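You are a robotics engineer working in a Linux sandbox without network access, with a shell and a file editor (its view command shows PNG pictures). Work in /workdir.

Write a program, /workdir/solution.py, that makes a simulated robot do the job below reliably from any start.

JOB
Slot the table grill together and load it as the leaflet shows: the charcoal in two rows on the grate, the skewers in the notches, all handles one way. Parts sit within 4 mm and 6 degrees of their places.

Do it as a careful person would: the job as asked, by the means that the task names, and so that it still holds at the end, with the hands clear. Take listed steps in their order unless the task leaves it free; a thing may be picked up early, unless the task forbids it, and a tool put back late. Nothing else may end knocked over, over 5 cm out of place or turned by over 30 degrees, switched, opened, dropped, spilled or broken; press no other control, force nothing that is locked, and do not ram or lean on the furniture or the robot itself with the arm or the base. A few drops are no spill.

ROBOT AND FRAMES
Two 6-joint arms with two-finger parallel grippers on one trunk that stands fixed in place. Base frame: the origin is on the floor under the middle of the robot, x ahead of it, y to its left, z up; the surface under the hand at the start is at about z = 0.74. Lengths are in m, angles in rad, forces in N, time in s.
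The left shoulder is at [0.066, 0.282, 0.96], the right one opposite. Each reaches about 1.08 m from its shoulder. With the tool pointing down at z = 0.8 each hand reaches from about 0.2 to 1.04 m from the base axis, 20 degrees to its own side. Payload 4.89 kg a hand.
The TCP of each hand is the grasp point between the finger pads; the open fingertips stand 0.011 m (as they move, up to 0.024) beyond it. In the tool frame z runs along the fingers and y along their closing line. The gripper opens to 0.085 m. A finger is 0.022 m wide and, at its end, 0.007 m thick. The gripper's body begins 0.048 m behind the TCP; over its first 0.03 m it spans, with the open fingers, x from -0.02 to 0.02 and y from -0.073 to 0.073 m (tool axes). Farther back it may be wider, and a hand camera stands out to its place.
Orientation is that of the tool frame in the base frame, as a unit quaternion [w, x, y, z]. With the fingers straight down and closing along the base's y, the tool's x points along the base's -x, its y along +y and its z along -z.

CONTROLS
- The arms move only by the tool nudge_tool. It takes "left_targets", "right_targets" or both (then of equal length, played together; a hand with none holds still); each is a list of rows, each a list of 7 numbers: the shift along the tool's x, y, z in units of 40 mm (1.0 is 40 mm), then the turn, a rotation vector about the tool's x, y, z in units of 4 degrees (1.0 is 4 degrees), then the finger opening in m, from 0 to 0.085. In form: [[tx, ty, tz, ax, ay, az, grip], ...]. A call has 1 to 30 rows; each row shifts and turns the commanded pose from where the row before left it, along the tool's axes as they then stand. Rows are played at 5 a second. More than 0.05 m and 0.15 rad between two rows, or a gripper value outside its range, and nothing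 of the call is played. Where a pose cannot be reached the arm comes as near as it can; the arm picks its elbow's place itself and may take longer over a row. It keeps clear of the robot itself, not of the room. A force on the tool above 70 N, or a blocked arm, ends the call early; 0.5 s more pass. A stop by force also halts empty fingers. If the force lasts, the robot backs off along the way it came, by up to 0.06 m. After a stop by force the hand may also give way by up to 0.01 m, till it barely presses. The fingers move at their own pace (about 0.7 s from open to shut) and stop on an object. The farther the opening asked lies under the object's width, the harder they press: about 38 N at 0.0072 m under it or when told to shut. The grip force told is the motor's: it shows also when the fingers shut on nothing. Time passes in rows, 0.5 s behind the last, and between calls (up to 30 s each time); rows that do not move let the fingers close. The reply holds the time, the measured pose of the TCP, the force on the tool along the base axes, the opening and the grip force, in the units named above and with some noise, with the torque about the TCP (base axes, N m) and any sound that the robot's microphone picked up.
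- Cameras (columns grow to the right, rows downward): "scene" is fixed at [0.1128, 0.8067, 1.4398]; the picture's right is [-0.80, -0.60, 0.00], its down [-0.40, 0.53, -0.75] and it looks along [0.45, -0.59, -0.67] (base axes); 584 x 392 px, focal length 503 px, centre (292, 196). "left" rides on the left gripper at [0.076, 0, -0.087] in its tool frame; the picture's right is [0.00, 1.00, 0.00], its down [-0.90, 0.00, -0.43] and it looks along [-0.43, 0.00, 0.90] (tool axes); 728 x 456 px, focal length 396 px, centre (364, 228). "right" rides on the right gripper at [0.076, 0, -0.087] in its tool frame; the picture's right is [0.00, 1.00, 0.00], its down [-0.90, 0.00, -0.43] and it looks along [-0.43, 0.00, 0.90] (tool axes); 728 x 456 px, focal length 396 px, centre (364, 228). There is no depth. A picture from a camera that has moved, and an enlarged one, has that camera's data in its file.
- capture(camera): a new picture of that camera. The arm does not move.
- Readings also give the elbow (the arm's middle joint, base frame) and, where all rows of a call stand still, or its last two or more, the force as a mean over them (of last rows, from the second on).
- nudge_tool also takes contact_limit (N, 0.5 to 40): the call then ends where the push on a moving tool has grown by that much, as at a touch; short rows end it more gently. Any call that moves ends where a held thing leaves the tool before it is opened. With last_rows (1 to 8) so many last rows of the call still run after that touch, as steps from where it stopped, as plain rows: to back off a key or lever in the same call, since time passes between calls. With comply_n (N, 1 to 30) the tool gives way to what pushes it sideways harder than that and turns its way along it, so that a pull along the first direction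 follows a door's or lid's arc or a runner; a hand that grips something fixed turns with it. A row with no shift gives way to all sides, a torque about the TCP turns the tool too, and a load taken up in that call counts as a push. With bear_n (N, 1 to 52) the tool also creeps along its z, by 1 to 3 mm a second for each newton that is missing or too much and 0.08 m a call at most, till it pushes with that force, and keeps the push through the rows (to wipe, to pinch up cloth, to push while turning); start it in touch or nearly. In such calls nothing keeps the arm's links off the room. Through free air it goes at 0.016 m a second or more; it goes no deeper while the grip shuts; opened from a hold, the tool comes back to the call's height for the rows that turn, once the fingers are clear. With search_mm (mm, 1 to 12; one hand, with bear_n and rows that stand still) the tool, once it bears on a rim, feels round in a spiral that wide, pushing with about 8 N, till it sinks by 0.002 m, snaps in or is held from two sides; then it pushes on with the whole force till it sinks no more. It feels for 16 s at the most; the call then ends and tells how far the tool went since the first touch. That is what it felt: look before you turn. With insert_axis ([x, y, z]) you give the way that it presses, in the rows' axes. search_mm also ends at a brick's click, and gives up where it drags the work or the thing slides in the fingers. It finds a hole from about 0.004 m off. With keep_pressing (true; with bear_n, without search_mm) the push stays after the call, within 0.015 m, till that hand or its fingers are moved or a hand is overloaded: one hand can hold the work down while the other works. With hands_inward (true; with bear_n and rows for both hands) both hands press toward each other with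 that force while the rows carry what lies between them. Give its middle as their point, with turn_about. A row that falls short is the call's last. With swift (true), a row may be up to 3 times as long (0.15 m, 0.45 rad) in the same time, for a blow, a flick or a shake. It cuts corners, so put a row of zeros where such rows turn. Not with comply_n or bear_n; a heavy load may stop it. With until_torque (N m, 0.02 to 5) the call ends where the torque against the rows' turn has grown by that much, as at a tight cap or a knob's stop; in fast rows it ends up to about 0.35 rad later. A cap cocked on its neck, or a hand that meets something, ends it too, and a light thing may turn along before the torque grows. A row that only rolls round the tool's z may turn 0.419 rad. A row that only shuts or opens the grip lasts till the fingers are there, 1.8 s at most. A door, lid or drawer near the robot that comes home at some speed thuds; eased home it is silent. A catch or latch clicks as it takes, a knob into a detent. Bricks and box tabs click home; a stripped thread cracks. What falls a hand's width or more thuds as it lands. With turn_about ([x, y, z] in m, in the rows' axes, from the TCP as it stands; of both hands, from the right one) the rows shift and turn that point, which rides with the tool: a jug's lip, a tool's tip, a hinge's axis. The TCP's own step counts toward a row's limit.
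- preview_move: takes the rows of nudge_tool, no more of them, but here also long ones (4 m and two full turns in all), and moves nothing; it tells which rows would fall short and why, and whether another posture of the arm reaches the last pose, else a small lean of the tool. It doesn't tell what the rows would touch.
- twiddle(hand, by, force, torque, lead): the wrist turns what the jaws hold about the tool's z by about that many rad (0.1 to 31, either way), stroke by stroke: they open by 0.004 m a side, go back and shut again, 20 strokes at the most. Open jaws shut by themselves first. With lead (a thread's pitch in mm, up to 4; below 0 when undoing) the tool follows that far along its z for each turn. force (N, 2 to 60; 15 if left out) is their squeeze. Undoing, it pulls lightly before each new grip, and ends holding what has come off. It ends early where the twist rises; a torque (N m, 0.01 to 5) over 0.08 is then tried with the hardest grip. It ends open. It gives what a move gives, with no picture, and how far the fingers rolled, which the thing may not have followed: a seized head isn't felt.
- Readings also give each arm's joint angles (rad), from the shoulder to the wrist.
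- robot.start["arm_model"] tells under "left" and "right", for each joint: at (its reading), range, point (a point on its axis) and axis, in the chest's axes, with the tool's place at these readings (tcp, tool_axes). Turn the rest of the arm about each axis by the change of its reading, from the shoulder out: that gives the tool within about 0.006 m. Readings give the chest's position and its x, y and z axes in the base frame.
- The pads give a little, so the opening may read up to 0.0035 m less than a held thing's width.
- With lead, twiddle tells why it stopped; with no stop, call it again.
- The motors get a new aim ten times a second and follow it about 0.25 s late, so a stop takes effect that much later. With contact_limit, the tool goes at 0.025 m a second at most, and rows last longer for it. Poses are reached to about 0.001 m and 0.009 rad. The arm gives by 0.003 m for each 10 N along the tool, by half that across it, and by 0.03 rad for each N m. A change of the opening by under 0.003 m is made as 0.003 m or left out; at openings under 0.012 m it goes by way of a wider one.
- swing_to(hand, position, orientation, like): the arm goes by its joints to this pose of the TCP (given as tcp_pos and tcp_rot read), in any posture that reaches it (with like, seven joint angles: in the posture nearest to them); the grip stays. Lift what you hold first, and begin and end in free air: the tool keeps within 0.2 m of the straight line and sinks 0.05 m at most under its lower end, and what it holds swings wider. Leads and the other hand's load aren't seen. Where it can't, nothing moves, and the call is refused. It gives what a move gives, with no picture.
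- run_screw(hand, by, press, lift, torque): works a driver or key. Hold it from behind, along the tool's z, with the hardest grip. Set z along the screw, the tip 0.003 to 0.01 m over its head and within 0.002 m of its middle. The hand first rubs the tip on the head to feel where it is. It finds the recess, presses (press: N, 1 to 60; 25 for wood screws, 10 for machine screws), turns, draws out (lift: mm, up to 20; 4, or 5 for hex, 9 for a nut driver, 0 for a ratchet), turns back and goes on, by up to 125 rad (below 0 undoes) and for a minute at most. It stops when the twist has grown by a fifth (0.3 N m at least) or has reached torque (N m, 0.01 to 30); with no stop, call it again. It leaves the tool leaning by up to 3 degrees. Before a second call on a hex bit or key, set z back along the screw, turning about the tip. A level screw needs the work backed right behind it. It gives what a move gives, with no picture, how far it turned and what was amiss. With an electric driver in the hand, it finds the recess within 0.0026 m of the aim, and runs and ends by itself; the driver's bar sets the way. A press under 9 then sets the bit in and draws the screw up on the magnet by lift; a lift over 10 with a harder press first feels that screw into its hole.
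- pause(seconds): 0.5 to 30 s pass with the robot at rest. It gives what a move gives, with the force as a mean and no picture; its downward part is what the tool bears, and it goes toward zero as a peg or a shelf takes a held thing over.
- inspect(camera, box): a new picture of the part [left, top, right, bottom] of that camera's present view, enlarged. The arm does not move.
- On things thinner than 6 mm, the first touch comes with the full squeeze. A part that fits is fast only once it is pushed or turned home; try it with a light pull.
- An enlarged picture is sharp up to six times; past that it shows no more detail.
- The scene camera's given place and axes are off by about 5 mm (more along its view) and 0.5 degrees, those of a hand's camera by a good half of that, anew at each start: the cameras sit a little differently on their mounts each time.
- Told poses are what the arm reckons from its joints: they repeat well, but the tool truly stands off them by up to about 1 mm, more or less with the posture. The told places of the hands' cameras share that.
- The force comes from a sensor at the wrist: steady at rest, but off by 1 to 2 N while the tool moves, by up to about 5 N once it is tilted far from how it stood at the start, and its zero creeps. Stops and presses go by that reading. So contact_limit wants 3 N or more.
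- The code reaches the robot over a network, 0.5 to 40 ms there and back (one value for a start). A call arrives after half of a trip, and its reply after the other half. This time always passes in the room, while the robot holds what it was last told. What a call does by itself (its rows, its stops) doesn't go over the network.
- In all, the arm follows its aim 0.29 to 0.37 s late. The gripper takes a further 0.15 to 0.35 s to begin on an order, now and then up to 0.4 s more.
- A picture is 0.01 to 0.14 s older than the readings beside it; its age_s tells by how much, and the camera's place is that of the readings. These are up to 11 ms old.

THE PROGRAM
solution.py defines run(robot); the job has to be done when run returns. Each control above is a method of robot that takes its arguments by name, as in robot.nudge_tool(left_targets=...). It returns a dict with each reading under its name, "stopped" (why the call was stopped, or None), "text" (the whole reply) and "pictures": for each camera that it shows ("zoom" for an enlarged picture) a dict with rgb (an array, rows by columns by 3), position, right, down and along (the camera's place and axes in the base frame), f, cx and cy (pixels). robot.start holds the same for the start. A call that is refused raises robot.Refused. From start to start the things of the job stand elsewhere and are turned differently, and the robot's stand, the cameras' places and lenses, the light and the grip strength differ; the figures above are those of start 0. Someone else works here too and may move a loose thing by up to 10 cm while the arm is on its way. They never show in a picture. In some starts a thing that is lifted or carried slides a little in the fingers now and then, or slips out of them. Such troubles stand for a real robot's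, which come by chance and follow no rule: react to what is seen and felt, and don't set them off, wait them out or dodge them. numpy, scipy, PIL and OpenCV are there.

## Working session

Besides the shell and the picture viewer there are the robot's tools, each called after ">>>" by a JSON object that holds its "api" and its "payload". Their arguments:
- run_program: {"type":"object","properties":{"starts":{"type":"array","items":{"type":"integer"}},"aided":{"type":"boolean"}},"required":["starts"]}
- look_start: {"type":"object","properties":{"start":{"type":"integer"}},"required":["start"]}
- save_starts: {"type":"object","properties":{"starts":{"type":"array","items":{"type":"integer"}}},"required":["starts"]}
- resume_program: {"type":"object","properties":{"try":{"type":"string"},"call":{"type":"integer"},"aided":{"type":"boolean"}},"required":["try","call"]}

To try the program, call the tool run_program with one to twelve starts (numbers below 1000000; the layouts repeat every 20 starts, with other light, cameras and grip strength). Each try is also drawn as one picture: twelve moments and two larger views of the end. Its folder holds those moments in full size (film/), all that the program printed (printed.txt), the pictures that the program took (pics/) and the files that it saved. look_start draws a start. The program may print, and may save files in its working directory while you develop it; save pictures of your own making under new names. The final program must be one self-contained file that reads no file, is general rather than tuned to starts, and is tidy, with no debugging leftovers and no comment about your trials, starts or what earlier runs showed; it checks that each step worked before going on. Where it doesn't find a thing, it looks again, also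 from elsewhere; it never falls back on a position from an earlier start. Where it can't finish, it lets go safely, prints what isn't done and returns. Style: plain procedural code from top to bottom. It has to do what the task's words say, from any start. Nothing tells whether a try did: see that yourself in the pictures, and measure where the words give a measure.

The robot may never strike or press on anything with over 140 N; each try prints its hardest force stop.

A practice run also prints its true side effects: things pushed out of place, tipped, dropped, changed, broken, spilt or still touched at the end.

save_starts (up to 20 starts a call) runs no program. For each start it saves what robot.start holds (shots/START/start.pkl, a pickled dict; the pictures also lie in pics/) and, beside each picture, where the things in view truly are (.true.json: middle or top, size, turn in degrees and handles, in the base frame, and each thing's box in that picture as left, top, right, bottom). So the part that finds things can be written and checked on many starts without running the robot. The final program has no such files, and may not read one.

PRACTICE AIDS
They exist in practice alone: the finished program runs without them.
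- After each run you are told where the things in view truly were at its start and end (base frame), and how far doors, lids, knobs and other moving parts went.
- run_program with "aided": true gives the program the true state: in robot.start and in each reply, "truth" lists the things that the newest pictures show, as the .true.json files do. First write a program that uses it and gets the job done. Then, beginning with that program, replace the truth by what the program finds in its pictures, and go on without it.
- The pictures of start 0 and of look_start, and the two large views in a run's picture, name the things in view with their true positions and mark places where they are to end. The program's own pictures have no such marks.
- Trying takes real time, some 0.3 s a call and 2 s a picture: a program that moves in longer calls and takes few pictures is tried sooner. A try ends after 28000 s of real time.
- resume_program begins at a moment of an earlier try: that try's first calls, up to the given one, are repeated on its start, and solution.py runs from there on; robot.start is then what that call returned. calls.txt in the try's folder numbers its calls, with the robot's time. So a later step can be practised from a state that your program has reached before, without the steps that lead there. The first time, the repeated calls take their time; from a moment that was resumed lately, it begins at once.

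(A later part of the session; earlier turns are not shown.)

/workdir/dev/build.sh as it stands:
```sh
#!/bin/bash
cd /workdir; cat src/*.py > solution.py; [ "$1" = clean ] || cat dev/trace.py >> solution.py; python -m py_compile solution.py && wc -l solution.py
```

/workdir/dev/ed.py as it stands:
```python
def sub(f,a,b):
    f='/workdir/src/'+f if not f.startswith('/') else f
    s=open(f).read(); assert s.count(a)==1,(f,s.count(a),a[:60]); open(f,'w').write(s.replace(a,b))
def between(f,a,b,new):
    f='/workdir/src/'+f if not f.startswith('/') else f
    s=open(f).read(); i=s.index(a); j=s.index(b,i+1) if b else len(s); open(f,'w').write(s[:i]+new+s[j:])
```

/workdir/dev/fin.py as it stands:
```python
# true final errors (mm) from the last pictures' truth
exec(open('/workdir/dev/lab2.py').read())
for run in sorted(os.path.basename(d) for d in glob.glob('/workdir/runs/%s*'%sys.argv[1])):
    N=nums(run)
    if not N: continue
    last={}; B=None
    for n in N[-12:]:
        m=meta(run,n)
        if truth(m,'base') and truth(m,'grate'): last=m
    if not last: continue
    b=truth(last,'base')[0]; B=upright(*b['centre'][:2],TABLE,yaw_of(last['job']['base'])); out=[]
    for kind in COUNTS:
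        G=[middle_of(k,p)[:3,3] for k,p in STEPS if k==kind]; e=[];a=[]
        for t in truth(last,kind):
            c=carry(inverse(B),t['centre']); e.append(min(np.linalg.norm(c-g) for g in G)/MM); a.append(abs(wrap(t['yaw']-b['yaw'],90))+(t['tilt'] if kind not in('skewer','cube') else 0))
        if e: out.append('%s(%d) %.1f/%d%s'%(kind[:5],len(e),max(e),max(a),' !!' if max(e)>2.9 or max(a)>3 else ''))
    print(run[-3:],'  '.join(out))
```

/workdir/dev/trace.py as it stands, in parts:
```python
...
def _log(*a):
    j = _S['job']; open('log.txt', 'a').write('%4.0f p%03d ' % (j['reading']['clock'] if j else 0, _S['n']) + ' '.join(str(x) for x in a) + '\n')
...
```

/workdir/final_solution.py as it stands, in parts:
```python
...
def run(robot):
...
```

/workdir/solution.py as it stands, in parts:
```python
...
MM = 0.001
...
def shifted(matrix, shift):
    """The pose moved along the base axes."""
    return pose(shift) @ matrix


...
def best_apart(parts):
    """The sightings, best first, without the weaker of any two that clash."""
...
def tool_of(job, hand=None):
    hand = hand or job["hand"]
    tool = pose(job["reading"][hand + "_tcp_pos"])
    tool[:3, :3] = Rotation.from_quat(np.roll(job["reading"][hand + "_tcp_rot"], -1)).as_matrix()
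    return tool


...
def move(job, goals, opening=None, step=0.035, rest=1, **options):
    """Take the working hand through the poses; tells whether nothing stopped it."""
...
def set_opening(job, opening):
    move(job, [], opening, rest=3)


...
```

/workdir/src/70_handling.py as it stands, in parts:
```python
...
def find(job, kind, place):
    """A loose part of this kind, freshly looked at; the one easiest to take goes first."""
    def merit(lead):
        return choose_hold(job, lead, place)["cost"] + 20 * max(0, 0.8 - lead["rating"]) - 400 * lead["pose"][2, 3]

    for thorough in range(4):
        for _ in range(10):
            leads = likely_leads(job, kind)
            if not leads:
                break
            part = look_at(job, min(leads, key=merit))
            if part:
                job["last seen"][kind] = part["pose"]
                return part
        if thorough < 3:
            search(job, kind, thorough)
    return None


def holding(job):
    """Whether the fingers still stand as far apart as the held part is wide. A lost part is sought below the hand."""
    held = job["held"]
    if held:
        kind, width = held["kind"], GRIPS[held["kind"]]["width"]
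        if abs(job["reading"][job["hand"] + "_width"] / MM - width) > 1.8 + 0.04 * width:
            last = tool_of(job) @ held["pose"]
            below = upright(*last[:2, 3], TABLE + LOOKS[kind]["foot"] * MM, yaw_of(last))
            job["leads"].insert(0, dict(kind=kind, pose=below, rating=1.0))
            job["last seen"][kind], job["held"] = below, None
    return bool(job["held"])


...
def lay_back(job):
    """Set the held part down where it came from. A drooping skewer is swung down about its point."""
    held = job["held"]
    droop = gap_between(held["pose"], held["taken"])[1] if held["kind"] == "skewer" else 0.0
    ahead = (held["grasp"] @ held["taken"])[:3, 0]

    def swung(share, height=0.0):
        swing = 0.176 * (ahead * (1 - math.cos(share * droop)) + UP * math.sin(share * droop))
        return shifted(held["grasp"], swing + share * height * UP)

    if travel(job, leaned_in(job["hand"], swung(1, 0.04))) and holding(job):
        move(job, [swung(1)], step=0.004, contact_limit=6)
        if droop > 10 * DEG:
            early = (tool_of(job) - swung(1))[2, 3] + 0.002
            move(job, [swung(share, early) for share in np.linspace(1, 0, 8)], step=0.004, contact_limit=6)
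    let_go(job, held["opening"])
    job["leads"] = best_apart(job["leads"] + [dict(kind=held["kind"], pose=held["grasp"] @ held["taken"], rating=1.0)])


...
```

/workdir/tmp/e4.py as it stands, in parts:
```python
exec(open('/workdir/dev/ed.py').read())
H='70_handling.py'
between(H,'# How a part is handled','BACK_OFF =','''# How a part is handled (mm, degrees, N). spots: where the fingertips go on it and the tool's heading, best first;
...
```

View /workdir/tmp/v.png

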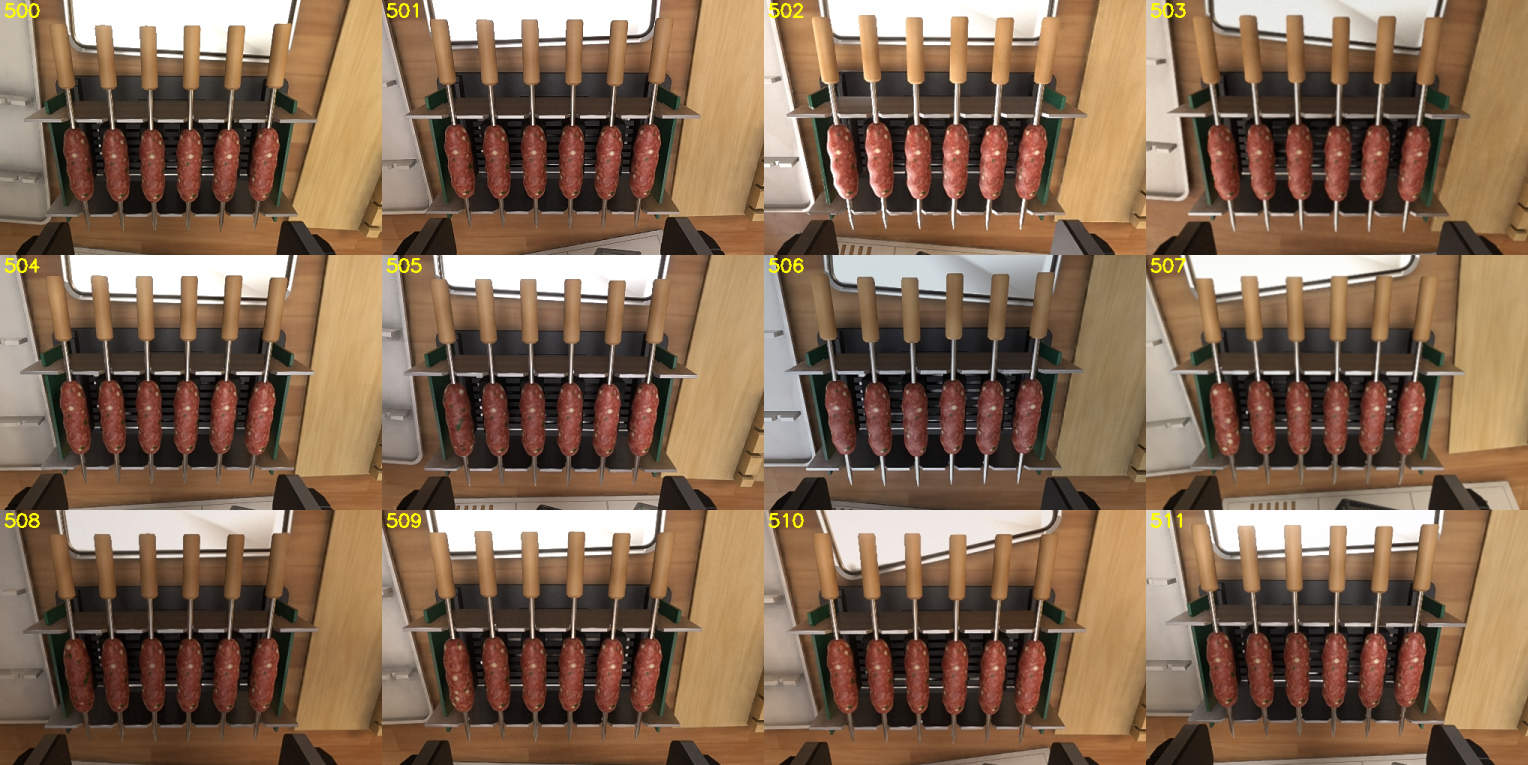

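```bash
cd /workdir && cat > tmp/seq.py <<'E'
import glob,cv2,numpy as np,sys
def seq(run,pat,before=1,after=4):
    f=sorted(glob.glob('/workdir/runs/%s/pics/*.png'%run)); n=[int(x.split('/')[-1][:3]) for x in f]
    s=''.join(chr(ord('a')+min(b-a,25)) for a,b in zip(n,n[1:])); i=s.index(pat,26)
    return [(run[-3:]+':%d'%n[k],f[k]) for k in range(i-before+1,min(len(f),i+after+1))]
def show(L,cols=4,sc=0.5):
    ims=[]
    for lab,f in L:
        im=cv2.resize(cv2.imread(f),None,fx=sc,fy=sc,interpolation=cv2.INTER_AREA); cv2.putText(im,lab,(4,16),0,0.55,(0,255,255),2); ims.append(im)
    while len(ims)%cols: ims.append(np.zeros_like(ims[0]))
    cv2.imwrite('/workdir/tmp/v.png',np.vstack([np.hstack(ims[i:i+cols]) for i in range(0,len(ims),cols)]))
if __name__=='__main__':
    show(seq('035_start505','iccgch',1,3)+seq('035_start505','ccfccfccfccfcdg',1,15))
E
python tmp/seq.py
```

```text
(no output)
```

View /workdir/tmp/v.png

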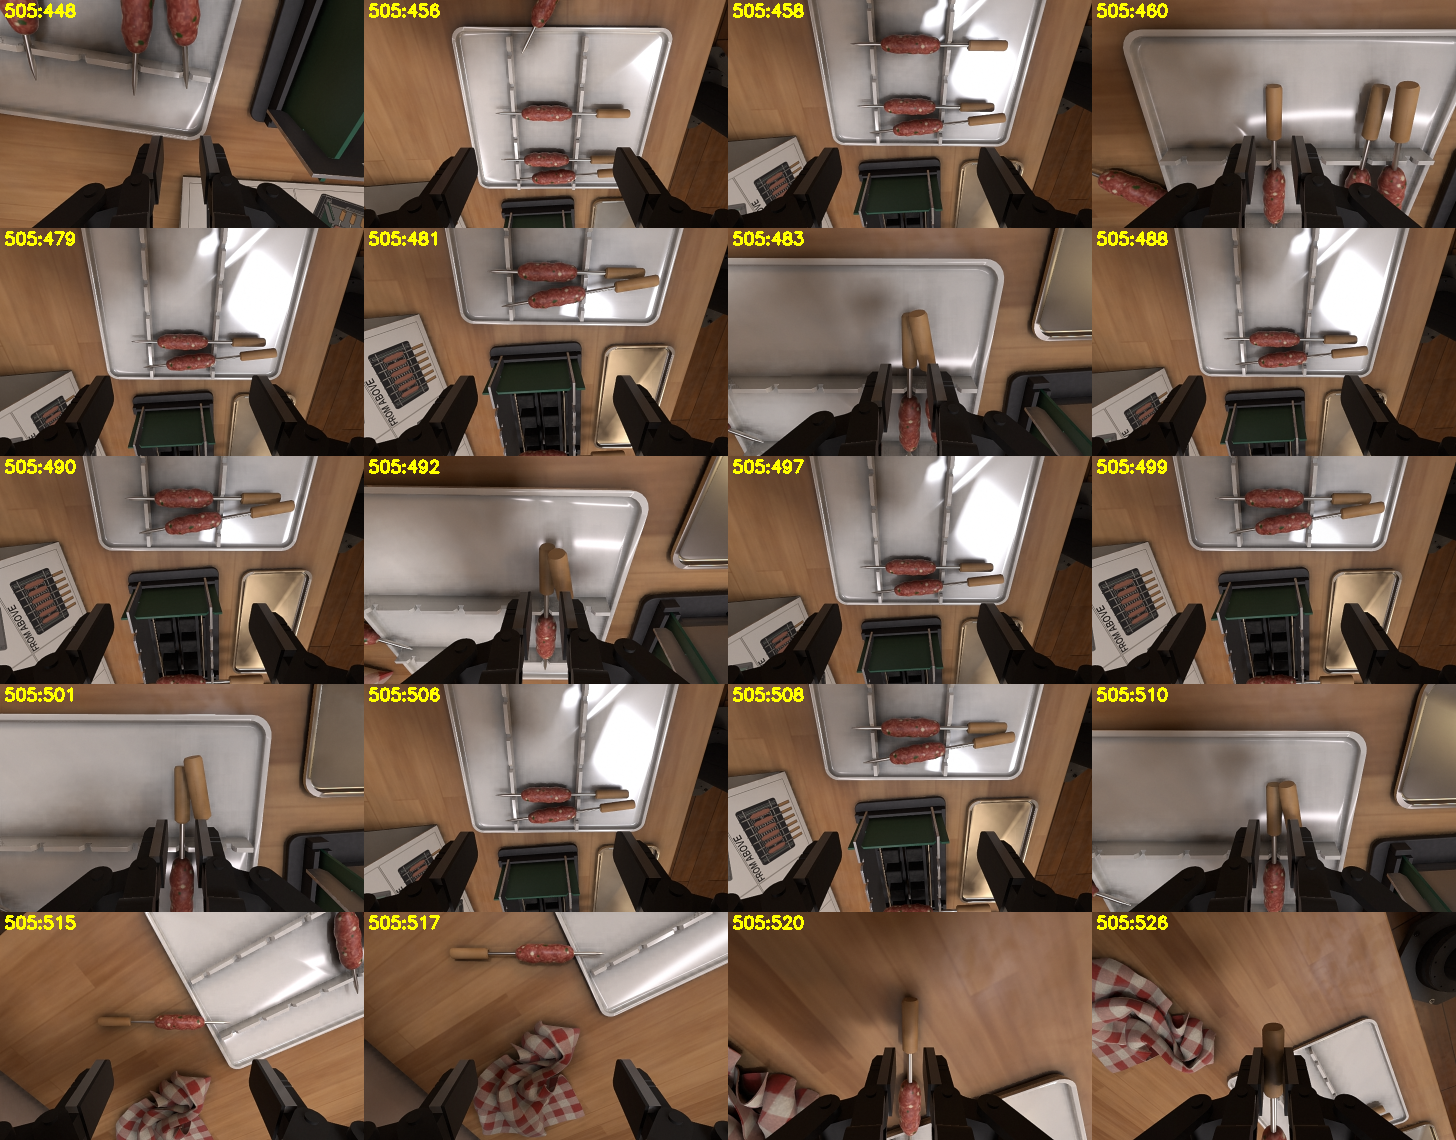

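```bash
cd /workdir && cat > tmp/s2.py <<'E'
import sys; sys.path.insert(0,'/workdir/tmp')
from seq import *
show(seq('035_start502','ihccchdhh',0,7)[3:]+seq('035_start502','jchhcc',1,3)+seq('035_start502','gjcccc',0,4)+seq('035_start507','ghccdccc',0,8)+seq('035_start508','gdkh',1,3)+seq('035_start508','jcih',1,3),4)
E
python tmp/s2.py
```

```text
(no output)
```

View /workdir/tmp/v.png

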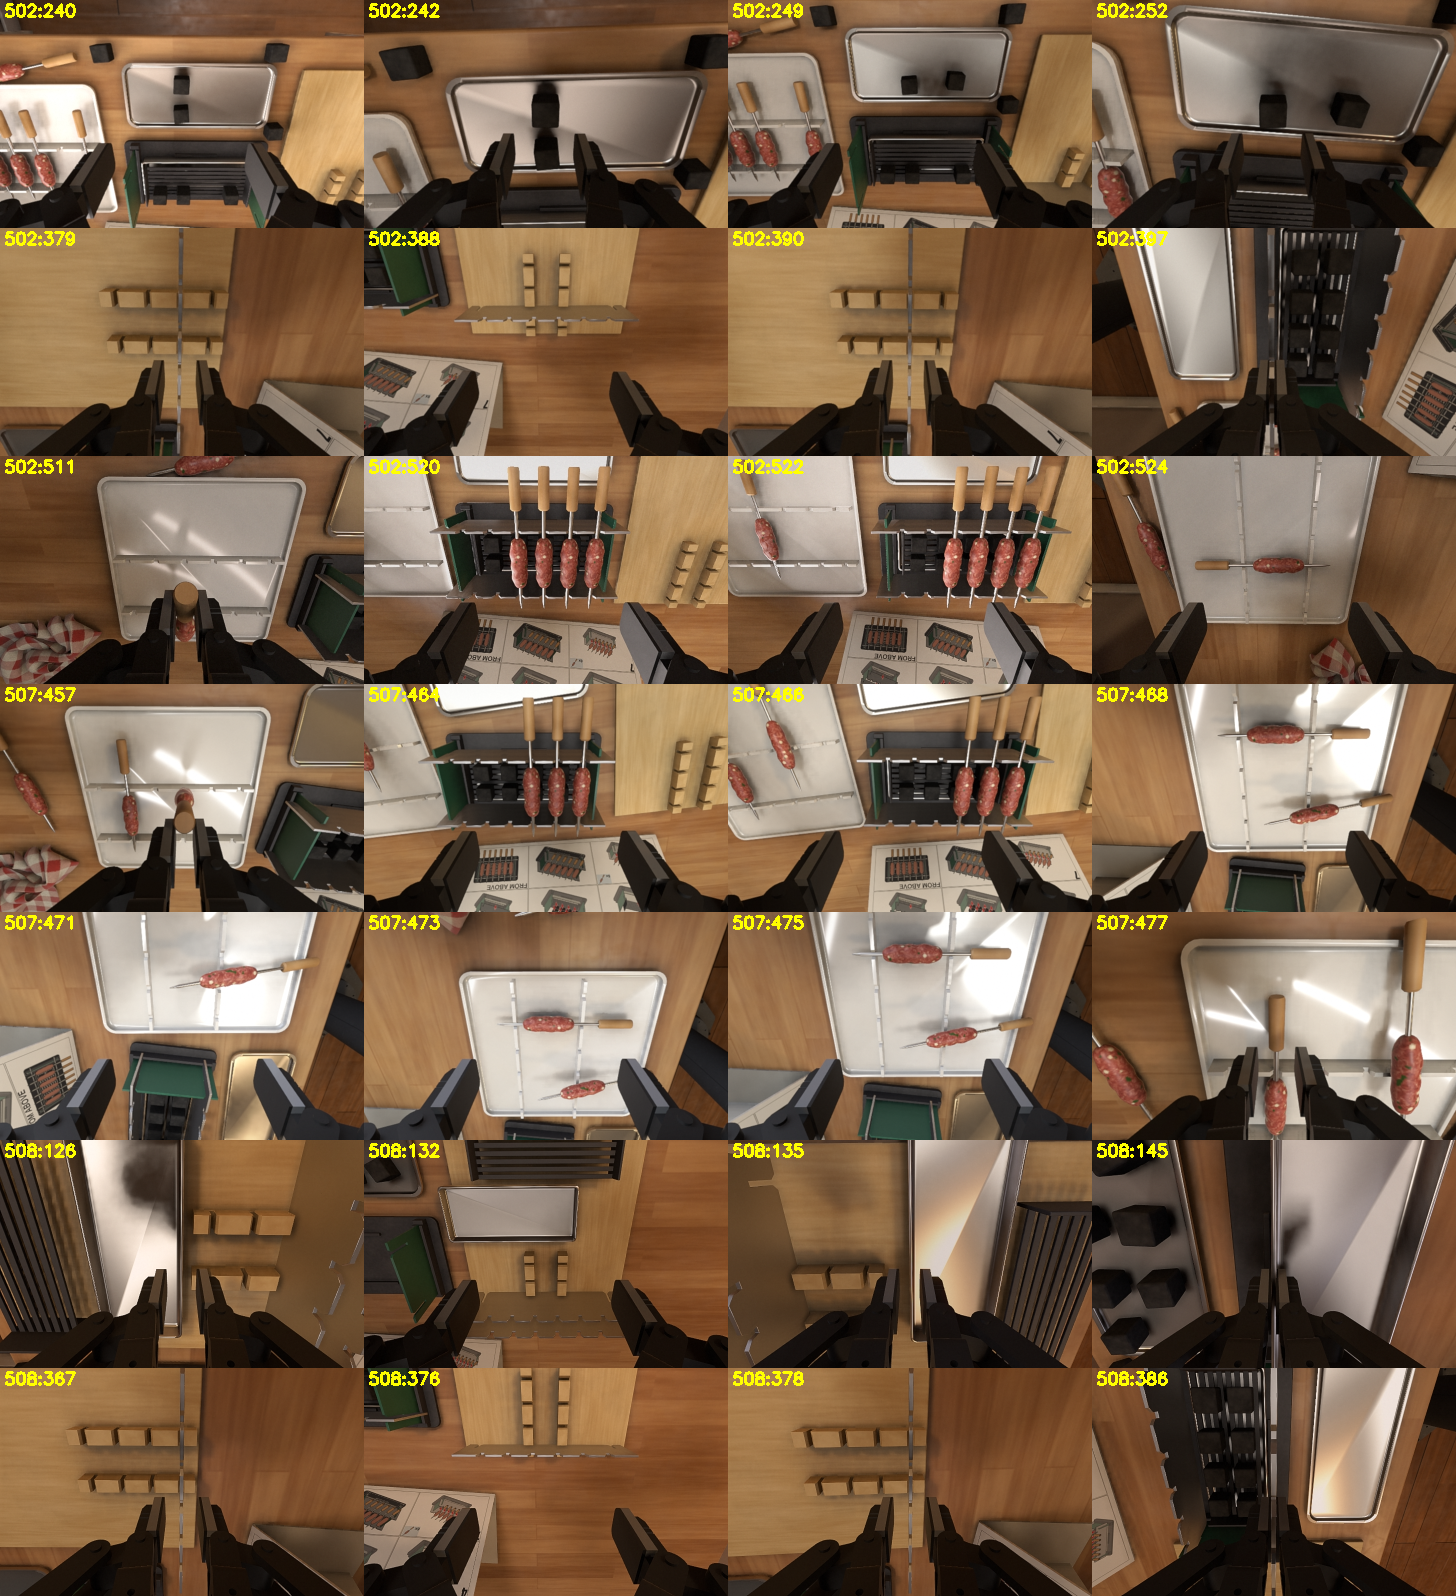

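```bash
cd /workdir && python - <<'E'
exec(open('/workdir/dev/ed.py').read())
sub('70_handling.py','''    """A loose part of this kind, freshly looked at; the one easiest to take goes first."""
    def merit(lead):
        return choose_hold''','''    """A loose part of this kind, freshly looked at. One just let go of goes first, else the easiest to take."""
    def merit(lead):
        if lead.get("unseen"):
            return -math.inf
        return choose_hold''')
sub('70_handling.py','''            job["leads"].insert(0, dict(kind=kind, pose=below, rating=1.0))''','''            job["leads"].insert(0, dict(kind=kind, pose=below, rating=1.0, unseen=True))''')
sub('70_handling.py','''    job["leads"] = best_apart(job["leads"] + [dict(kind=held["kind"], pose=held["grasp"] @ held["taken"], rating=1.0)])''','''    lead = dict(kind=held["kind"], pose=held["grasp"] @ held["taken"], rating=1.0, unseen=True)
    job["leads"] = best_apart(job["leads"] + [lead])''')
E
cat > dev/inject6.py <<'E'

# ---- DEV: some cubes and skewers are dropped at the top of the lift, a little aside
_pk6, _cnt = pick, collections.Counter()
def pick(job, part, place):
    r = _pk6(job, part, place); k = part['kind']
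    if r and k in ('cube', 'skewer'):
        _cnt[k] += 1
        if _cnt[k] in ((1, 4) if k == 'skewer' else (1,)):
            g = np.random.default_rng(int(job['reading']['clock'] * 10))
            d = np.array([g.uniform(-15, 15), -g.uniform(10, 40), -g.uniform(20, 110)])
            move(job, [shifted(tool_of(job), d * MM)]); set_opening(job, 0.05); _log('  INJECT', k, d); holding(job)
            return False
    return r
E
dev/build.sh && cat dev/inject6.py >> solution.py
```

```text
1406 solution.py
```

>>> {"api": "run_program", "payload": {"starts": [485,487,492,495,497,499], "aided": true}}

```text
start 485: the program ran to its end; ended at 640 s after 380 calls; force stops 0; side effects: none; picture: runs/036_start485/film.png
truly, at the start (base frame, m): grill base middle [0.765, 0.086, 0.753], turned -88.0 degrees; green end plate middle [0.798, 0.385, 0.794], turned -90.0 degrees; notched side plate middle [0.866, 0.385, 0.789], turned -90.0 degrees; green end plate middle [0.764, 0.385, 0.794], turned -90.0 degrees; notched side plate middle [0.832, 0.385, 0.789], turned -90.0 degrees; ash pan middle [0.697, 0.385, 0.758], turned -90.0 degrees; fire grate middle [0.594, 0.385, 0.771], turned -90.0 degrees; charcoal cube middle [0.569, -0.012, 0.756], turned 37.0 degrees; charcoal cube middle [0.576, 0.108, 0.756], turned -89.0 degrees; charcoal cube middle [0.575, 0.052, 0.756], turned -93.0 degrees; charcoal cube middle [0.525, 0.111, 0.752], turned -46.0 degrees; charcoal cube middle [0.527, 0.216, 0.752], turned 93.0 degrees; charcoal cube middle [0.626, 0.108, 0.756], turned -94.0 degrees; charcoal cube middle [0.625, 0.052, 0.756], turned -87.0 degrees; charcoal cube middle [0.625, -0.004, 0.756], turned -91.0 degrees; beef skewer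 middle [0.725, -0.115, 0.76], turned -93.0 degrees
truly, at the end (base frame, m): grill base middle [0.765, 0.086, 0.753], turned -88.0 degrees; green end plate middle [0.76, 0.198, 0.793], turned 2.0 degrees; notched side plate middle [0.866, 0.385, 0.789], turned -90.0 degrees; green end plate middle [0.768, -0.026, 0.793], turned 2.0 degrees; notched side plate middle [0.832, 0.385, 0.789], turned -90.0 degrees; ash pan middle [0.764, 0.086, 0.76], turned 92.0 degrees; fire grate middle [0.766, 0.085, 0.777], turned -88.0 degrees; charcoal cube middle [0.748, 0.063, 0.788], turned 2.0 degrees; charcoal cube middle [0.782, 0.065, 0.788], turned -88.0 degrees; charcoal cube middle [0.78, 0.151, 0.788], turned -178.0 degrees; charcoal cube middle [0.745, 0.148, 0.788], turned -88.0 degrees; charcoal cube middle [0.781, 0.108, 0.788], turned -88.0 degrees; charcoal cube middle [0.749, 0.02, 0.788], turned -88.0 degrees; charcoal cube middle [0.785, 0.024, 0.788], turned -178.0 degrees; beef skewer middle [0.725, -0.115, 0.76], turned -93.0 degrees; beef skewer middle [0.723, -0.159, 0.76], turned -93.0 degrees
Stopped: no loose cube is to be seen. Not in place: 1 x cube, 2 x side plate, 6 x skewer

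start 487: the program ran to its end; ended at 962 s after 520 calls; force stops 0; side effects: none; picture: runs/036_start487/film.png
truly, at the start (base frame, m): grill base middle [0.722, -0.021, 0.753], turned -98.0 degrees; green end plate middle [0.748, 0.285, 0.794], turned -90.0 degrees; notched side plate middle [0.816, 0.285, 0.789], turned -90.0 degrees; green end plate middle [0.714, 0.285, 0.794], turned -90.0 degrees; notched side plate middle [0.782, 0.285, 0.789], turned -90.0 degrees; ash pan middle [0.647, 0.285, 0.758], turned -90.0 degrees; fire grate middle [0.544, 0.285, 0.771], turned -90.0 degrees; charcoal cube middle [0.488, -0.259, 0.752], turned -71.0 degrees; charcoal cube middle [0.524, 0.008, 0.756], turned -88.0 degrees; charcoal cube middle [0.524, -0.048, 0.756], turned -92.0 degrees; charcoal cube middle [0.571, 0.076, 0.756], turned 84.0 degrees; charcoal cube middle [0.567, -0.09, 0.756], turned 115.0 degrees; charcoal cube middle [0.574, 0.008, 0.756], turned -93.0 degrees; charcoal cube middle [0.574, -0.048, 0.756], turned -86.0 degrees; charcoal cube middle [0.478, -0.019, 0.752], turned 161.0 degrees; beef skewer middle [0.665, -0.215, 0.76], turned -90.0 degrees
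truly, at the end (base frame, m): grill base middle [0.722, -0.021, 0.753], turned -98.0 degrees; green end plate middle [0.736, 0.09, 0.792], turned -8.0 degrees; notched side plate middle [0.771, -0.029, 0.807], turned 82.0 degrees; green end plate middle [0.707, -0.132, 0.792], turned -8.0 degrees; notched side plate middle [0.672, -0.015, 0.807], turned 82.0 degrees; ash pan middle [0.722, -0.021, 0.76], turned -98.0 degrees; fire grate middle [0.721, -0.021, 0.777], turned 82.0 degrees; charcoal cube middle [0.708, 0.003, 0.788], turned -98.0 degrees; charcoal cube middle [0.749, 0.041, 0.788], turned -7.0 degrees; charcoal cube middle [0.737, -0.046, 0.788], turned -98.0 degrees; charcoal cube middle [0.731, -0.088, 0.788], turned -97.0 degrees; charcoal cube middle [0.712, 0.044, 0.788], turned 172.0 degrees; charcoal cube middle [0.697, -0.083, 0.788], turned -98.0 degrees; charcoal cube middle [0.702, -0.041, 0.788], turned -98.0 degrees; charcoal cube middle [0.744, -0.002, 0.788], turned 173.0 degrees; beef skewer middle [0.69, -0.072, 0.835], turned -98.0 degrees
The grill is put together and loaded.

start 492: the program ran to its end; ended at 751 s after 431 calls; force stops 0; side effects: none; picture: runs/036_start492/film.png
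truly, at the start (base frame, m): grill base middle [0.608, -0.032, 0.753], turned -91.0 degrees; green end plate middle [0.644, 0.277, 0.794], turned -93.0 degrees; notched side plate middle [0.712, 0.273, 0.789], turned -93.0 degrees; green end plate middle [0.61, 0.279, 0.794], turned -93.0 degrees; notched side plate middle [0.678, 0.275, 0.789], turned -93.0 degrees; ash pan middle [0.543, 0.282, 0.758], turned -93.0 degrees; fire grate middle [0.44, 0.288, 0.771], turned -93.0 degrees; charcoal cube middle [0.723, 0.066, 0.752], turned -134.0 degrees; charcoal cube middle [0.432, 0.019, 0.756], turned -86.0 degrees; charcoal cube middle [0.433, -0.037, 0.756], turned -90.0 degrees; charcoal cube middle [0.488, -0.089, 0.756], turned 115.0 degrees; charcoal cube middle [0.418, -0.147, 0.752], turned -98.0 degrees; charcoal cube middle [0.482, 0.02, 0.756], turned -91.0 degrees; charcoal cube middle [0.483, -0.036, 0.756], turned -84.0 degrees; charcoal cube middle [0.718, -0.066, 0.752], turned 154.0 degrees; beef skewer middle [0.565, -0.215, 0.76], turned -90.0 degrees
truly, at the end (base frame, m): grill base middle [0.608, -0.032, 0.753], turned -91.0 degrees; green end plate middle [0.606, -0.143, 0.793], turned 179.0 degrees; notched side plate middle [0.712, 0.273, 0.789], turned -93.0 degrees; green end plate middle [0.609, 0.08, 0.793], turned 179.0 degrees; notched side plate middle [0.678, 0.275, 0.789], turned -93.0 degrees; ash pan middle [0.608, -0.031, 0.76], turned 89.0 degrees; fire grate middle [0.609, -0.032, 0.777], turned -90.0 degrees; charcoal cube middle [0.59, -0.095, 0.788], turned -91.0 degrees; charcoal cube middle [0.626, -0.097, 0.788], turned -1.0 degrees; charcoal cube middle [0.52, -0.059, 0.762], turned -119.0 degrees; charcoal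 cube middle [0.591, -0.053, 0.788], turned -91.0 degrees; charcoal cube middle [0.591, 0.033, 0.788], turned -1.0 degrees; charcoal cube middle [0.627, 0.032, 0.788], turned -90.0 degrees; beef skewer middle [0.565, -0.215, 0.76], turned -90.0 degrees; beef skewer middle [0.565, -0.259, 0.76], turned -90.0 degrees; beef skewer middle [0.565, -0.303, 0.76], turned -90.0 degrees
Stopped: no loose cube is to be seen. Not in place: 1 x cube, 2 x side plate, 6 x skewer

start 495: the program ran to its end; ended at 975 s after 512 calls; force stops 0; side effects: none; picture: runs/036_start495/film.png
truly, at the start (base frame, m): grill base middle [0.619, 0.022, 0.753], turned -93.0 degrees; green end plate middle [0.648, 0.335, 0.794], turned -90.0 degrees; notched side plate middle [0.716, 0.335, 0.789], turned -90.0 degrees; green end plate middle [0.614, 0.335, 0.794], turned -90.0 degrees; notched side plate middle [0.682, 0.335, 0.789], turned -90.0 degrees; ash pan middle [0.547, 0.335, 0.758], turned -90.0 degrees; fire grate middle [0.418, 0.248, 0.767], turned 81.0 degrees; charcoal cube middle [0.369, -0.064, 0.752], turned 90.0 degrees; charcoal cube middle [0.424, 0.058, 0.756], turned -88.0 degrees; charcoal cube middle [0.424, 0.002, 0.756], turned -92.0 degrees; charcoal cube middle [0.424, -0.054, 0.756], turned -85.0 degrees; charcoal cube middle [0.448, 0.111, 0.756], turned 94.0 degrees; charcoal cube middle [0.474, 0.058, 0.756], turned -93.0 degrees; charcoal cube middle [0.474, 0.002, 0.756], turned -86.0 degrees; charcoal cube middle [0.47, -0.043, 0.756], turned 83.0 degrees; beef skewer middle [0.565, -0.165, 0.76], turned -90.0 degrees
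truly, at the end (base frame, m): grill base middle [0.619, 0.022, 0.753], turned -93.0 degrees; green end plate middle [0.613, -0.09, 0.792], turned 177.0 degrees; notched side plate middle [0.669, 0.018, 0.807], turned -93.0 degrees; green end plate middle [0.625, 0.133, 0.792], turned 177.0 degrees; notched side plate middle [0.569, 0.024, 0.807], turned -93.0 degrees; ash pan middle [0.619, 0.022, 0.76], turned -93.0 degrees; fire grate middle [0.621, 0.021, 0.777], turned 87.0 degrees; charcoal cube middle [0.635, -0.045, 0.788], turned 177.0 degrees; charcoal cube middle [0.598, -0.043, 0.788], turned -4.0 degrees; charcoal cube middle [0.604, 0.087, 0.788], turned -92.0 degrees; charcoal cube middle [0.6, 0.0, 0.788], turned -93.0 degrees; charcoal cube middle [0.635, -0.001, 0.788], turned 87.0 degrees; charcoal cube middle [0.64, 0.084, 0.788], turned -3.0 degrees; charcoal cube middle [0.636, 0.043, 0.788], turned -93.0 degrees; charcoal cube middle [0.602, 0.044, 0.788], turned 87.0 degrees; beef skewer middle [0.6, 0.113, 0.835], turned -93.0 degrees
The grill is put together and loaded.

start 497: the program ran to its end; ended at 1038 s after 563 calls; force stops 0; side effects: none; picture: runs/036_start497/film.png
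truly, at the start (base frame, m): grill base middle [0.719, 0.038, 0.753], turned -88.0 degrees; green end plate middle [0.748, 0.335, 0.794], turned -90.0 degrees; notched side plate middle [0.816, 0.335, 0.789], turned -90.0 degrees; green end plate middle [0.714, 0.335, 0.794], turned -90.0 degrees; notched side plate middle [0.782, 0.335, 0.789], turned -90.0 degrees; ash pan middle [0.647, 0.335, 0.758], turned -90.0 degrees; fire grate middle [0.544, 0.335, 0.771], turned -90.0 degrees; charcoal cube middle [0.47, 0.03, 0.752], turned -177.0 degrees; charcoal cube middle [0.524, 0.058, 0.756], turned -88.0 degrees; charcoal cube middle [0.524, 0.002, 0.756], turned -92.0 degrees; charcoal cube middle [0.524, -0.054, 0.756], turned -85.0 degrees; charcoal cube middle [0.475, -0.024, 0.752], turned 30.0 degrees; charcoal cube middle [0.574, 0.058, 0.756], turned -93.0 degrees; charcoal cube middle [0.574, 0.002, 0.756], turned -86.0 degrees; charcoal cube middle [0.479, -0.232, 0.752], turned -15.0 degrees; beef skewer middle [0.683, -0.153, 0.76], turned -91.0 degrees
truly, at the end (base frame, m): grill base middle [0.719, 0.038, 0.753], turned -88.0 degrees; green end plate middle [0.725, -0.074, 0.792], turned 2.0 degrees; notched side plate middle [0.769, 0.041, 0.807], turned -87.0 degrees; green end plate middle [0.714, 0.15, 0.792], turned 2.0 degrees; notched side plate middle [0.669, 0.036, 0.807], turned -87.0 degrees; ash pan middle [0.719, 0.039, 0.76], turned -87.0 degrees; fire grate middle [0.719, 0.038, 0.777], turned -88.0 degrees; charcoal cube middle [0.738, 0.018, 0.788], turned -177.0 degrees; charcoal cube middle [0.7, 0.102, 0.788], turned 3.0 degrees; charcoal cube middle [0.703, 0.015, 0.788], turned -179.0 degrees; charcoal cube middle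 [0.701, 0.059, 0.788], turned 159.0 degrees; charcoal cube middle [0.736, 0.06, 0.788], turned 3.0 degrees; charcoal cube middle [0.734, 0.103, 0.788], turned -177.0 degrees; charcoal cube middle [0.739, -0.025, 0.788], turned -177.0 degrees; charcoal cube middle [0.703, -0.026, 0.788], turned 3.0 degrees; beef skewer middle [0.689, 0.127, 0.835], turned -87.0 degrees
The grill is put together and loaded.

start 499: the program ran to its end; ended at 925 s after 520 calls; force stops 0; side effects: none; picture: runs/036_start499/film.png
truly, at the start (base frame, m): grill base middle [0.751, 0.087, 0.753], turned -92.0 degrees; green end plate middle [0.798, 0.385, 0.794], turned -90.0 degrees; notched side plate middle [0.866, 0.385, 0.789], turned -90.0 degrees; green end plate middle [0.764, 0.385, 0.794], turned -90.0 degrees; notched side plate middle [0.832, 0.385, 0.789], turned -90.0 degrees; ash pan middle [0.697, 0.385, 0.758], turned -90.0 degrees; fire grate middle [0.596, 0.408, 0.771], turned -93.0 degrees; charcoal cube middle [0.525, 0.213, 0.752], turned 47.0 degrees; charcoal cube middle [0.574, 0.108, 0.756], turned -88.0 degrees; charcoal cube middle [0.574, 0.052, 0.756], turned -92.0 degrees; charcoal cube middle [0.635, -0.005, 0.756], turned 113.0 degrees; charcoal cube middle [0.569, -0.018, 0.756], turned 7.0 degrees; charcoal cube middle [0.624, 0.108, 0.756], turned -93.0 degrees; charcoal cube middle [0.624, 0.052, 0.756], turned -86.0 degrees; charcoal cube middle [0.874, 0.145, 0.752], turned 168.0 degrees; beef skewer middle [0.72, -0.101, 0.76], turned -89.0 degrees
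truly, at the end (base frame, m): grill base middle [0.751, 0.087, 0.753], turned -92.0 degrees; green end plate middle [0.747, -0.025, 0.792], turned 178.0 degrees; notched side plate middle [0.701, 0.09, 0.807], turned -92.0 degrees; green end plate middle [0.756, 0.199, 0.792], turned -2.0 degrees; notched side plate middle [0.801, 0.085, 0.807], turned -92.0 degrees; ash pan middle [0.75, 0.086, 0.76], turned 87.0 degrees; fire grate middle [0.751, 0.088, 0.777], turned -93.0 degrees; charcoal cube middle [0.735, 0.11, 0.788], turned 88.0 degrees; charcoal cube middle [0.767, 0.022, 0.788], turned -3.0 degrees; charcoal cube middle [0.736, 0.153, 0.788], turned 88.0 degrees; charcoal cube middle [0.772, 0.15, 0.788], turned 88.0 degrees; charcoal cube middle [0.731, 0.025, 0.788], turned -93.0 degrees; charcoal cube middle [0.77, 0.109, 0.788], turned -92.0 degrees; charcoal cube middle [0.733, 0.067, 0.788], turned 178.0 degrees; beef skewer middle [0.725, 0.071, 0.835], turned -92.0 degrees; beef skewer middle [0.729, 0.178, 0.835], turned -92.0 degrees
The grill is put together and loaded.
```

```bash
cd /workdir && for s in 485 492 497; do echo "== $s"; grep -vE "seated|release at|hold \[[^]]*\] \[|calibrate|end plate|ash pan|grate|side plate" runs/036_start$s/log.txt | grep -vE "pick ok" | cut -c1-150 | head -48; done; python dev/fin.py 036
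```

```text
== 485
 208 p042       stop: row 5 (left hand): the force on the tool changed  [723.3  84.6 783.1] [ 0.   0.6 -1.2] lim 5
 272 p050   look left cube 0.92 [526 217 741.5 y3.2 t0.0] err [-1.   0.6  2. ] ty0.2 tt0
 286 p051       TEXT ['heard: thud']
 287 p051   INJECT cube [  12.1  -12.7 -109.2]
 287 p051   LOST cube [538 204 813.3 y93.6 t0.4] from [527 216 739.2 y94.1 t0.0] w 49.9
 292 p052   look left cube MISSING [538 204 742.0 y93.6 t0.0]
 297 p053   look left cube 0.92 [626 -4 742.0 y-0.8 t0.0] err [ 0.6  0.5 -1.5] ty0.2 tt0
 316 p055       stop: row 6 (left hand): the force on the tool changed  [785.4  24.  814.1] [-0.3  0.5  1.2] lim 4
 331 p058   look left cube 0.95 [576 53 741.8 y87.6 t0.0] err [ 0.8  0.8 -1.7] ty0.6 tt0
 363 p063   look left cube 0.94 [576 109 741.4 y-88.5 t0.0] err [ 0.3  0.7 -2.1] ty0.5 tt0
 390 p068   look left cube 0.94 [626 108 741.4 y-3.5 t0.0] err [ 0.4  0.1 -2.1] ty0.5 tt0
 420 p073   look left cube 0.92 [626 52 740.8 y3.6 t0.0] err [ 1.4  0.4 -2.7] ty0.6 tt0
 429 p074   LOST cube [626 53 741.6 y4.2 t0.1] from [626 53 741.6 y4.2 t0.1] w 0.0
 432 p074   pick FAILED left cost 7.6 [626 52 781.8 y3.6 t0.0] hold [-0 0 41.0 y-0.0 t0.0] open 40 w 40.0 
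 437 p075   look left cube MISSING [626 53 742.0 y4.2 t0.0]
 442 p076   look left cube 0.93 [601 120 741.1 y4.5 t0.0] err [ 0.9  1.1 -2.4] ty-0.5 tt0
 474 p081   look left cube 0.82 [525 112 742.1 y44.2 t0.0] err [-0.1  0.6  2.6] ty0.2 tt0
 504 p086   look left cube 0.89 [570 -11 741.4 y37.0 t0.0] err [ 1.2  0.8 -2.1] ty0.0 tt0
 538 p093   SEARCH cube 0 []
 574 p109 leads {'cube': []}
 574 p109   SEARCH cube 1 []
 621 p125 leads {'cube': []}
 621 p125   SEARCH cube 2 []
 635 p127 NOT SEATED cube nothing there
 640 p127 END cpu 96 mem 234
== 492
 274 p047   look left cube 0.91 [435 -37 742.1 y-0.2 t0.0] err [ 1.7 -0.1 -1.4] ty-0.2 tt0
 287 p048       TEXT ['heard: thud']
 289 p048   INJECT cube [-14.7 -24.9 -46.5]
 289 p048   LOST cube [419 -62 875.6 y-89.9 t0.1] from [434 -38 743.7 y-89.9 t0.1] w 50.0
 292 p049   look left cube MISSING [419 -62 742.0 y-89.9 t0.0]
 298 p050   look left cube 0.93 [433 19 742.5 y-86.3 t0.0] err [ 1.  -0.2 -1. ] ty-0.3 tt0
 317 p052       stop: row 6 (left hand): the force on the tool changed  [625.8 -95.2 814.1] [0.1 0.2 1.3] lim 4
 334 p055   look left cube 0.90 [718 -65 741.1 y-24.7 t0.0] err [0.3 0.6 1.6] ty1.3 tt0
 352 p057     base [0 -1 0.0 y0.2 t0.0] err [1.3 0.2 0. ] ty0.4 tt0
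 368 p060   look left cube 0.93 [497 -99 741.1 y7.8 t0.0] err [ 1.2  0.6 -2.4] ty0.8 tt0
 393 p064 NOT SEATED cube 0.84 [-3.2 -0.4 -0. ] [ 0.   0.  -0.8] err [0.3 0.4 0.5] ty0.5 tt0
 398 p066   look left cube 0.86 [624 -53 776.8 y-2.6 t0.0] err [0.8 0.5 1.3] ty-0.6 tt0
 431 p071   look left cube 0.91 [418 -147 742.0 y-7.6 t0.0] err [ 0.2 -0.1  2.5] ty0.4 tt0
 447 p073     base [-1 1 0.0 y0.1 t0.0] err [0.5 0.9 0. ] ty0.4 tt0
 461 p076   look left cube 0.89 [723 66 740.8 y-44.1 t0.0] err [0.1 0.1 1.3] ty-0.1 tt0
 478 p078     base [-0 -1 0.0 y0.0 t0.0] err [0.6 0.3 0. ] ty0.4 tt0
 494 p083   SEARCH cube 0 []
 531 p099 leads {'cube': [0.94, 0.92, 0.8]}
 531 p099   SEARCH cube 1 [('[485 -26 742.0 y6.2 t0.0]', 0.94), ('[484 20 741.6 y87.5 t0.0]', 0.92), ('[522 -61 742.1 y-27.8 t0.0]', 0.8)]
 557 p100   look right cube MISSING [522 -61 742.1 y-27.8 t0.0]
 562 p101   look right cube 0.95 [486 -26 742.3 y96.3 t0.0] err [ 1.6  0.  -1.2] ty0.3 tt0
 584 p103       stop: row 5 (right hand): the force on the tool changed [591.2  31.9 818.4] [0.4 0.8 0.7] lim 4
 595 p106   look right cube 0.95 [483 20 741.5 y-91.1 t0.0] err [ 0.8  0.2 -2. ] ty-0.1 tt0
 612 p108       stop: row 6 (right hand): the force on the tool changed [591.3 -52.6 815.6] [0.2 0.4 1.1] lim 4
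 623 p111   look right cube MISSING [523 -60 742.7 y-25.8 t0.0]
 629 p114   SEARCH cube 0 []
 667 p130 leads {'cube': [0.88]}
 667 p130   SEARCH cube 1 [('[524 -57 742.0 y-27.2 t0.0]', 0.88)]
 687 p131   look left cube MISSING [524 -57 742.0 y-27.2 t0.0]
 723 p147 leads {'cube': [0.82]}
 723 p147   SEARCH cube 2 [('[522 -56 742.8 y61.2 t0.0]', 0.82)]
 742 p148   look right cube MISSING [522 -56 742.8 y61.2 t0.0]
 746 p150 NOT SEATED cube nothing there
 751 p150 END cpu 139 mem 239
== 497
 136 p029       stop: row 5 (left hand): the force on the tool changed  [723.1 -73.5 840.1] [-0.1  0.3 -2.1] lim 10
 167 p034     base [1 -1 0.0 y0.1 t0.0] err [0.6 1.  0. ] ty0.9 tt0
 276 p047   look left cube 0.93 [524 -53 742.0 y-84.6 t0.0] err [ 0.3  0.7 -1.5] ty0.4 tt0
 291 p048       TEXT ['heard: thud']
 293 p048   INJECT cube [  3.9 -23.9 -57. ]
 293 p048   LOST cube [526 -78 865.8 y95.5 t0.0] from [524 -54 743.8 y95.5 t0.0] w 49.9
 297 p049   look left cube MISSING [526 -78 742.0 y95.5 t0.0]
 302 p050   look left cube 0.94 [575 3 741.5 y-85.3 t0.0] err [ 0.6  0.8 -2. ] ty0.7 tt0
 338 p055   look left cube 0.95 [574 59 741.6 y-2.6 t0.0] err [ 0.4  0.8 -1.9] ty0.4 tt0
 357 p057       stop: row 6 (left hand): the force on the tool changed  [733.8 103.7 814.5] [-0.1  1.   1.3] lim 4
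 372 p060   look left cube 0.79 [470 31 741.2 y3.9 t0.0] err [-0.3  0.6  1.7] ty0.9 tt0
 402 p065   look left cube 0.77 [472 -23 740.6 y26.4 t0.0] err [-0.3  1.4  1.1] ty0.4 tt0
 421 p067       stop: row 6 (left hand): the force on the tool changed  [735.5  60.5 815.2] [0.1 0.6 1.3] lim 4
 441 p070   look right cube 0.92 [480 -232 741.0 y-14.4 t0.0] err [0.7 0.1 1.5] ty0.6 tt0
 474 p075   look right cube 0.93 [525 58 742.5 y92.2 t0.0] err [ 1.4  0.2 -1. ] ty0.2 tt0
 508 p080   look right cube 0.93 [528 30 742.8 y8.8 t0.0] err [ 0.8  0.6 -0.7] ty-0.2 tt0
 512 p081       stop: row 8 (right hand): the force on the tool changed [527.2  30.7 792.5] [0.4 0.  0.4] lim 5
 516 p081   pick FAILED right cost 0.2 [528 30 779.8 y8.8 t0.0] hold [-0 0 37.0 y-0.0 t0.0] open 40 w 40.0 
 518 p082   look right cube 0.94 [527 30 743.1 y8.7 t0.0] err [ 0.4  0.7 -0.4] ty-0.3 tt0
 524 p083       stop: row 9 (right hand): the force on the tool changed [527.1  30.  795.3] [ 0.4 -0.1  0.5] lim 5
 528 p083   pick FAILED right cost 1.5 [527 30 780.1 y-81.3 t0.0] hold [-0 0 37.0 y-0.0 t0.0] open 31 w 30.7 
 533 p084   look right cube 0.95 [528 30 743.5 y8.8 t0.0] err [0.9 1.1 0. ] ty-0.2 tt0
 537 p085       stop: row 10 (right hand): the force on the tool change [528.4  30.2 793.1] [0.2 0.  0.4] lim 5
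 541 p085   pick FAILED right cost 1.7 [528 30 784.5 y8.8 t0.0] hold [-0 0 41.0 y-0.0 t0.0] open 31 w 30.7 
 543 p086   look right cube 0.95 [528 31 743.8 y8.5 t0.0] err [1.  0.7 0.3] ty0.5 tt0
 582 p093   SEARCH cube 0 []
 621 p109 leads {'cube': [0.77]}
 621 p109   SEARCH cube 1 [('[508 0 746.3 y51.8 t11.4]', 0.84)]
 637 p110   look left cube 0.83 [507 1 745.6 y51.1 t11.4] err [ 0.4  1.4 -2.2] ty-38.9 tt80
 654 p112     base [-1 -0 0.0 y0.1 t0.0] err [0.  0.4 0. ] ty0.6 tt0
 703 p119     base NOT SEEN err [-0.4  1.1  0. ] ty0.9 tt0
 752 p126   look right skewer 0.78 [708 -154 761.2 y-1.1 t1.0] err [ 1.3 -0.2  0.8] ty-0.1 tt0
 771 p127   INJECT skewer [ -3.8 -21.3 -53.9]
 771 p127   LOST skewer [705 -175 893.4 y-1.0 t1.0] from [708 -153 760.6 y-1.0 t0.7] w 49.9
 779 p129   look right skewer 0.83 [702 -174 766.3 y-1.5 t0.0] err [ 0.5  0.9 -1.7] ty0.5 tt0
 810 p134     base [1 -1 0.0 y-0.4 t0.0] err [1.3 0.7 0. ] ty0.5 tt0
 817 p136   look right skewer 0.81 [706 -285 760.6 y-1.1 t1.0] err ?
 855 p143   look right skewer 0.79 [707 -241 758.3 y-0.7 t0.7] err ?
 875 p144   INJECT skewer [  8.8 -37.3 -76.3]
 875 p144   LOST skewer [715 -278 867.3 y-0.5 t1.1] from [707 -241 758.1 y-0.5 t1.0] w 49.9
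 882 p146   look right skewer 0.84 [712 -278 766.7 y-0.9 t0.2] err ?
 921 p153   look right skewer 0.81 [707 -198 760.0 y-1.4 t0.8] err ?
 959 p160   look right skewer 0.84 [704 -330 760.3 y-1.6 t1.4] err ?
 997 p167   look right skewer 0.80 [638 -432 753.6 y146.0 t2.3] err ?
1038 p172 END cpu 120 mem 237
485 end p(2) 1.3/0  ash p(1) 1.0/0  grate(1) 1.4/0  cube(8) 965.1/7 !!  side (2) 302.1/2 !!  skewe(1) 134.7/5 !!
487 end p(2) 0.9/0  ash p(1) 0.0/0  grate(1) 1.0/0  cube(8) 1.5/1  side (2) 1.8/0  skewe(1) 1.4/0
492 end p(2) 1.5/0  ash p(1) 1.0/0  grate(1) 1.0/1  cube(8) 74.9/28 !!  side (2) 310.8/2 !!  skewe(1) 121.0/1 !!
495 end p(2) 1.2/0  ash p(1) 0.0/0  grate(1) 2.2/0  cube(8) 2.3/1  side (2) 1.7/0  skewe(1) 0.7/0
497 end p(2) 1.0/0  ash p(1) 1.0/1  grate(1) 0.0/0  cube(8) 2.1/23 !!  side (2) 0.9/1  skewe(1) 1.9/1
499 end p(2) 0.9/0  ash p(1) 1.4/1  grate(1) 1.0/1  cube(8) 1.7/1  side (2) 1.2/0  skewe(1) 1.7/0
```

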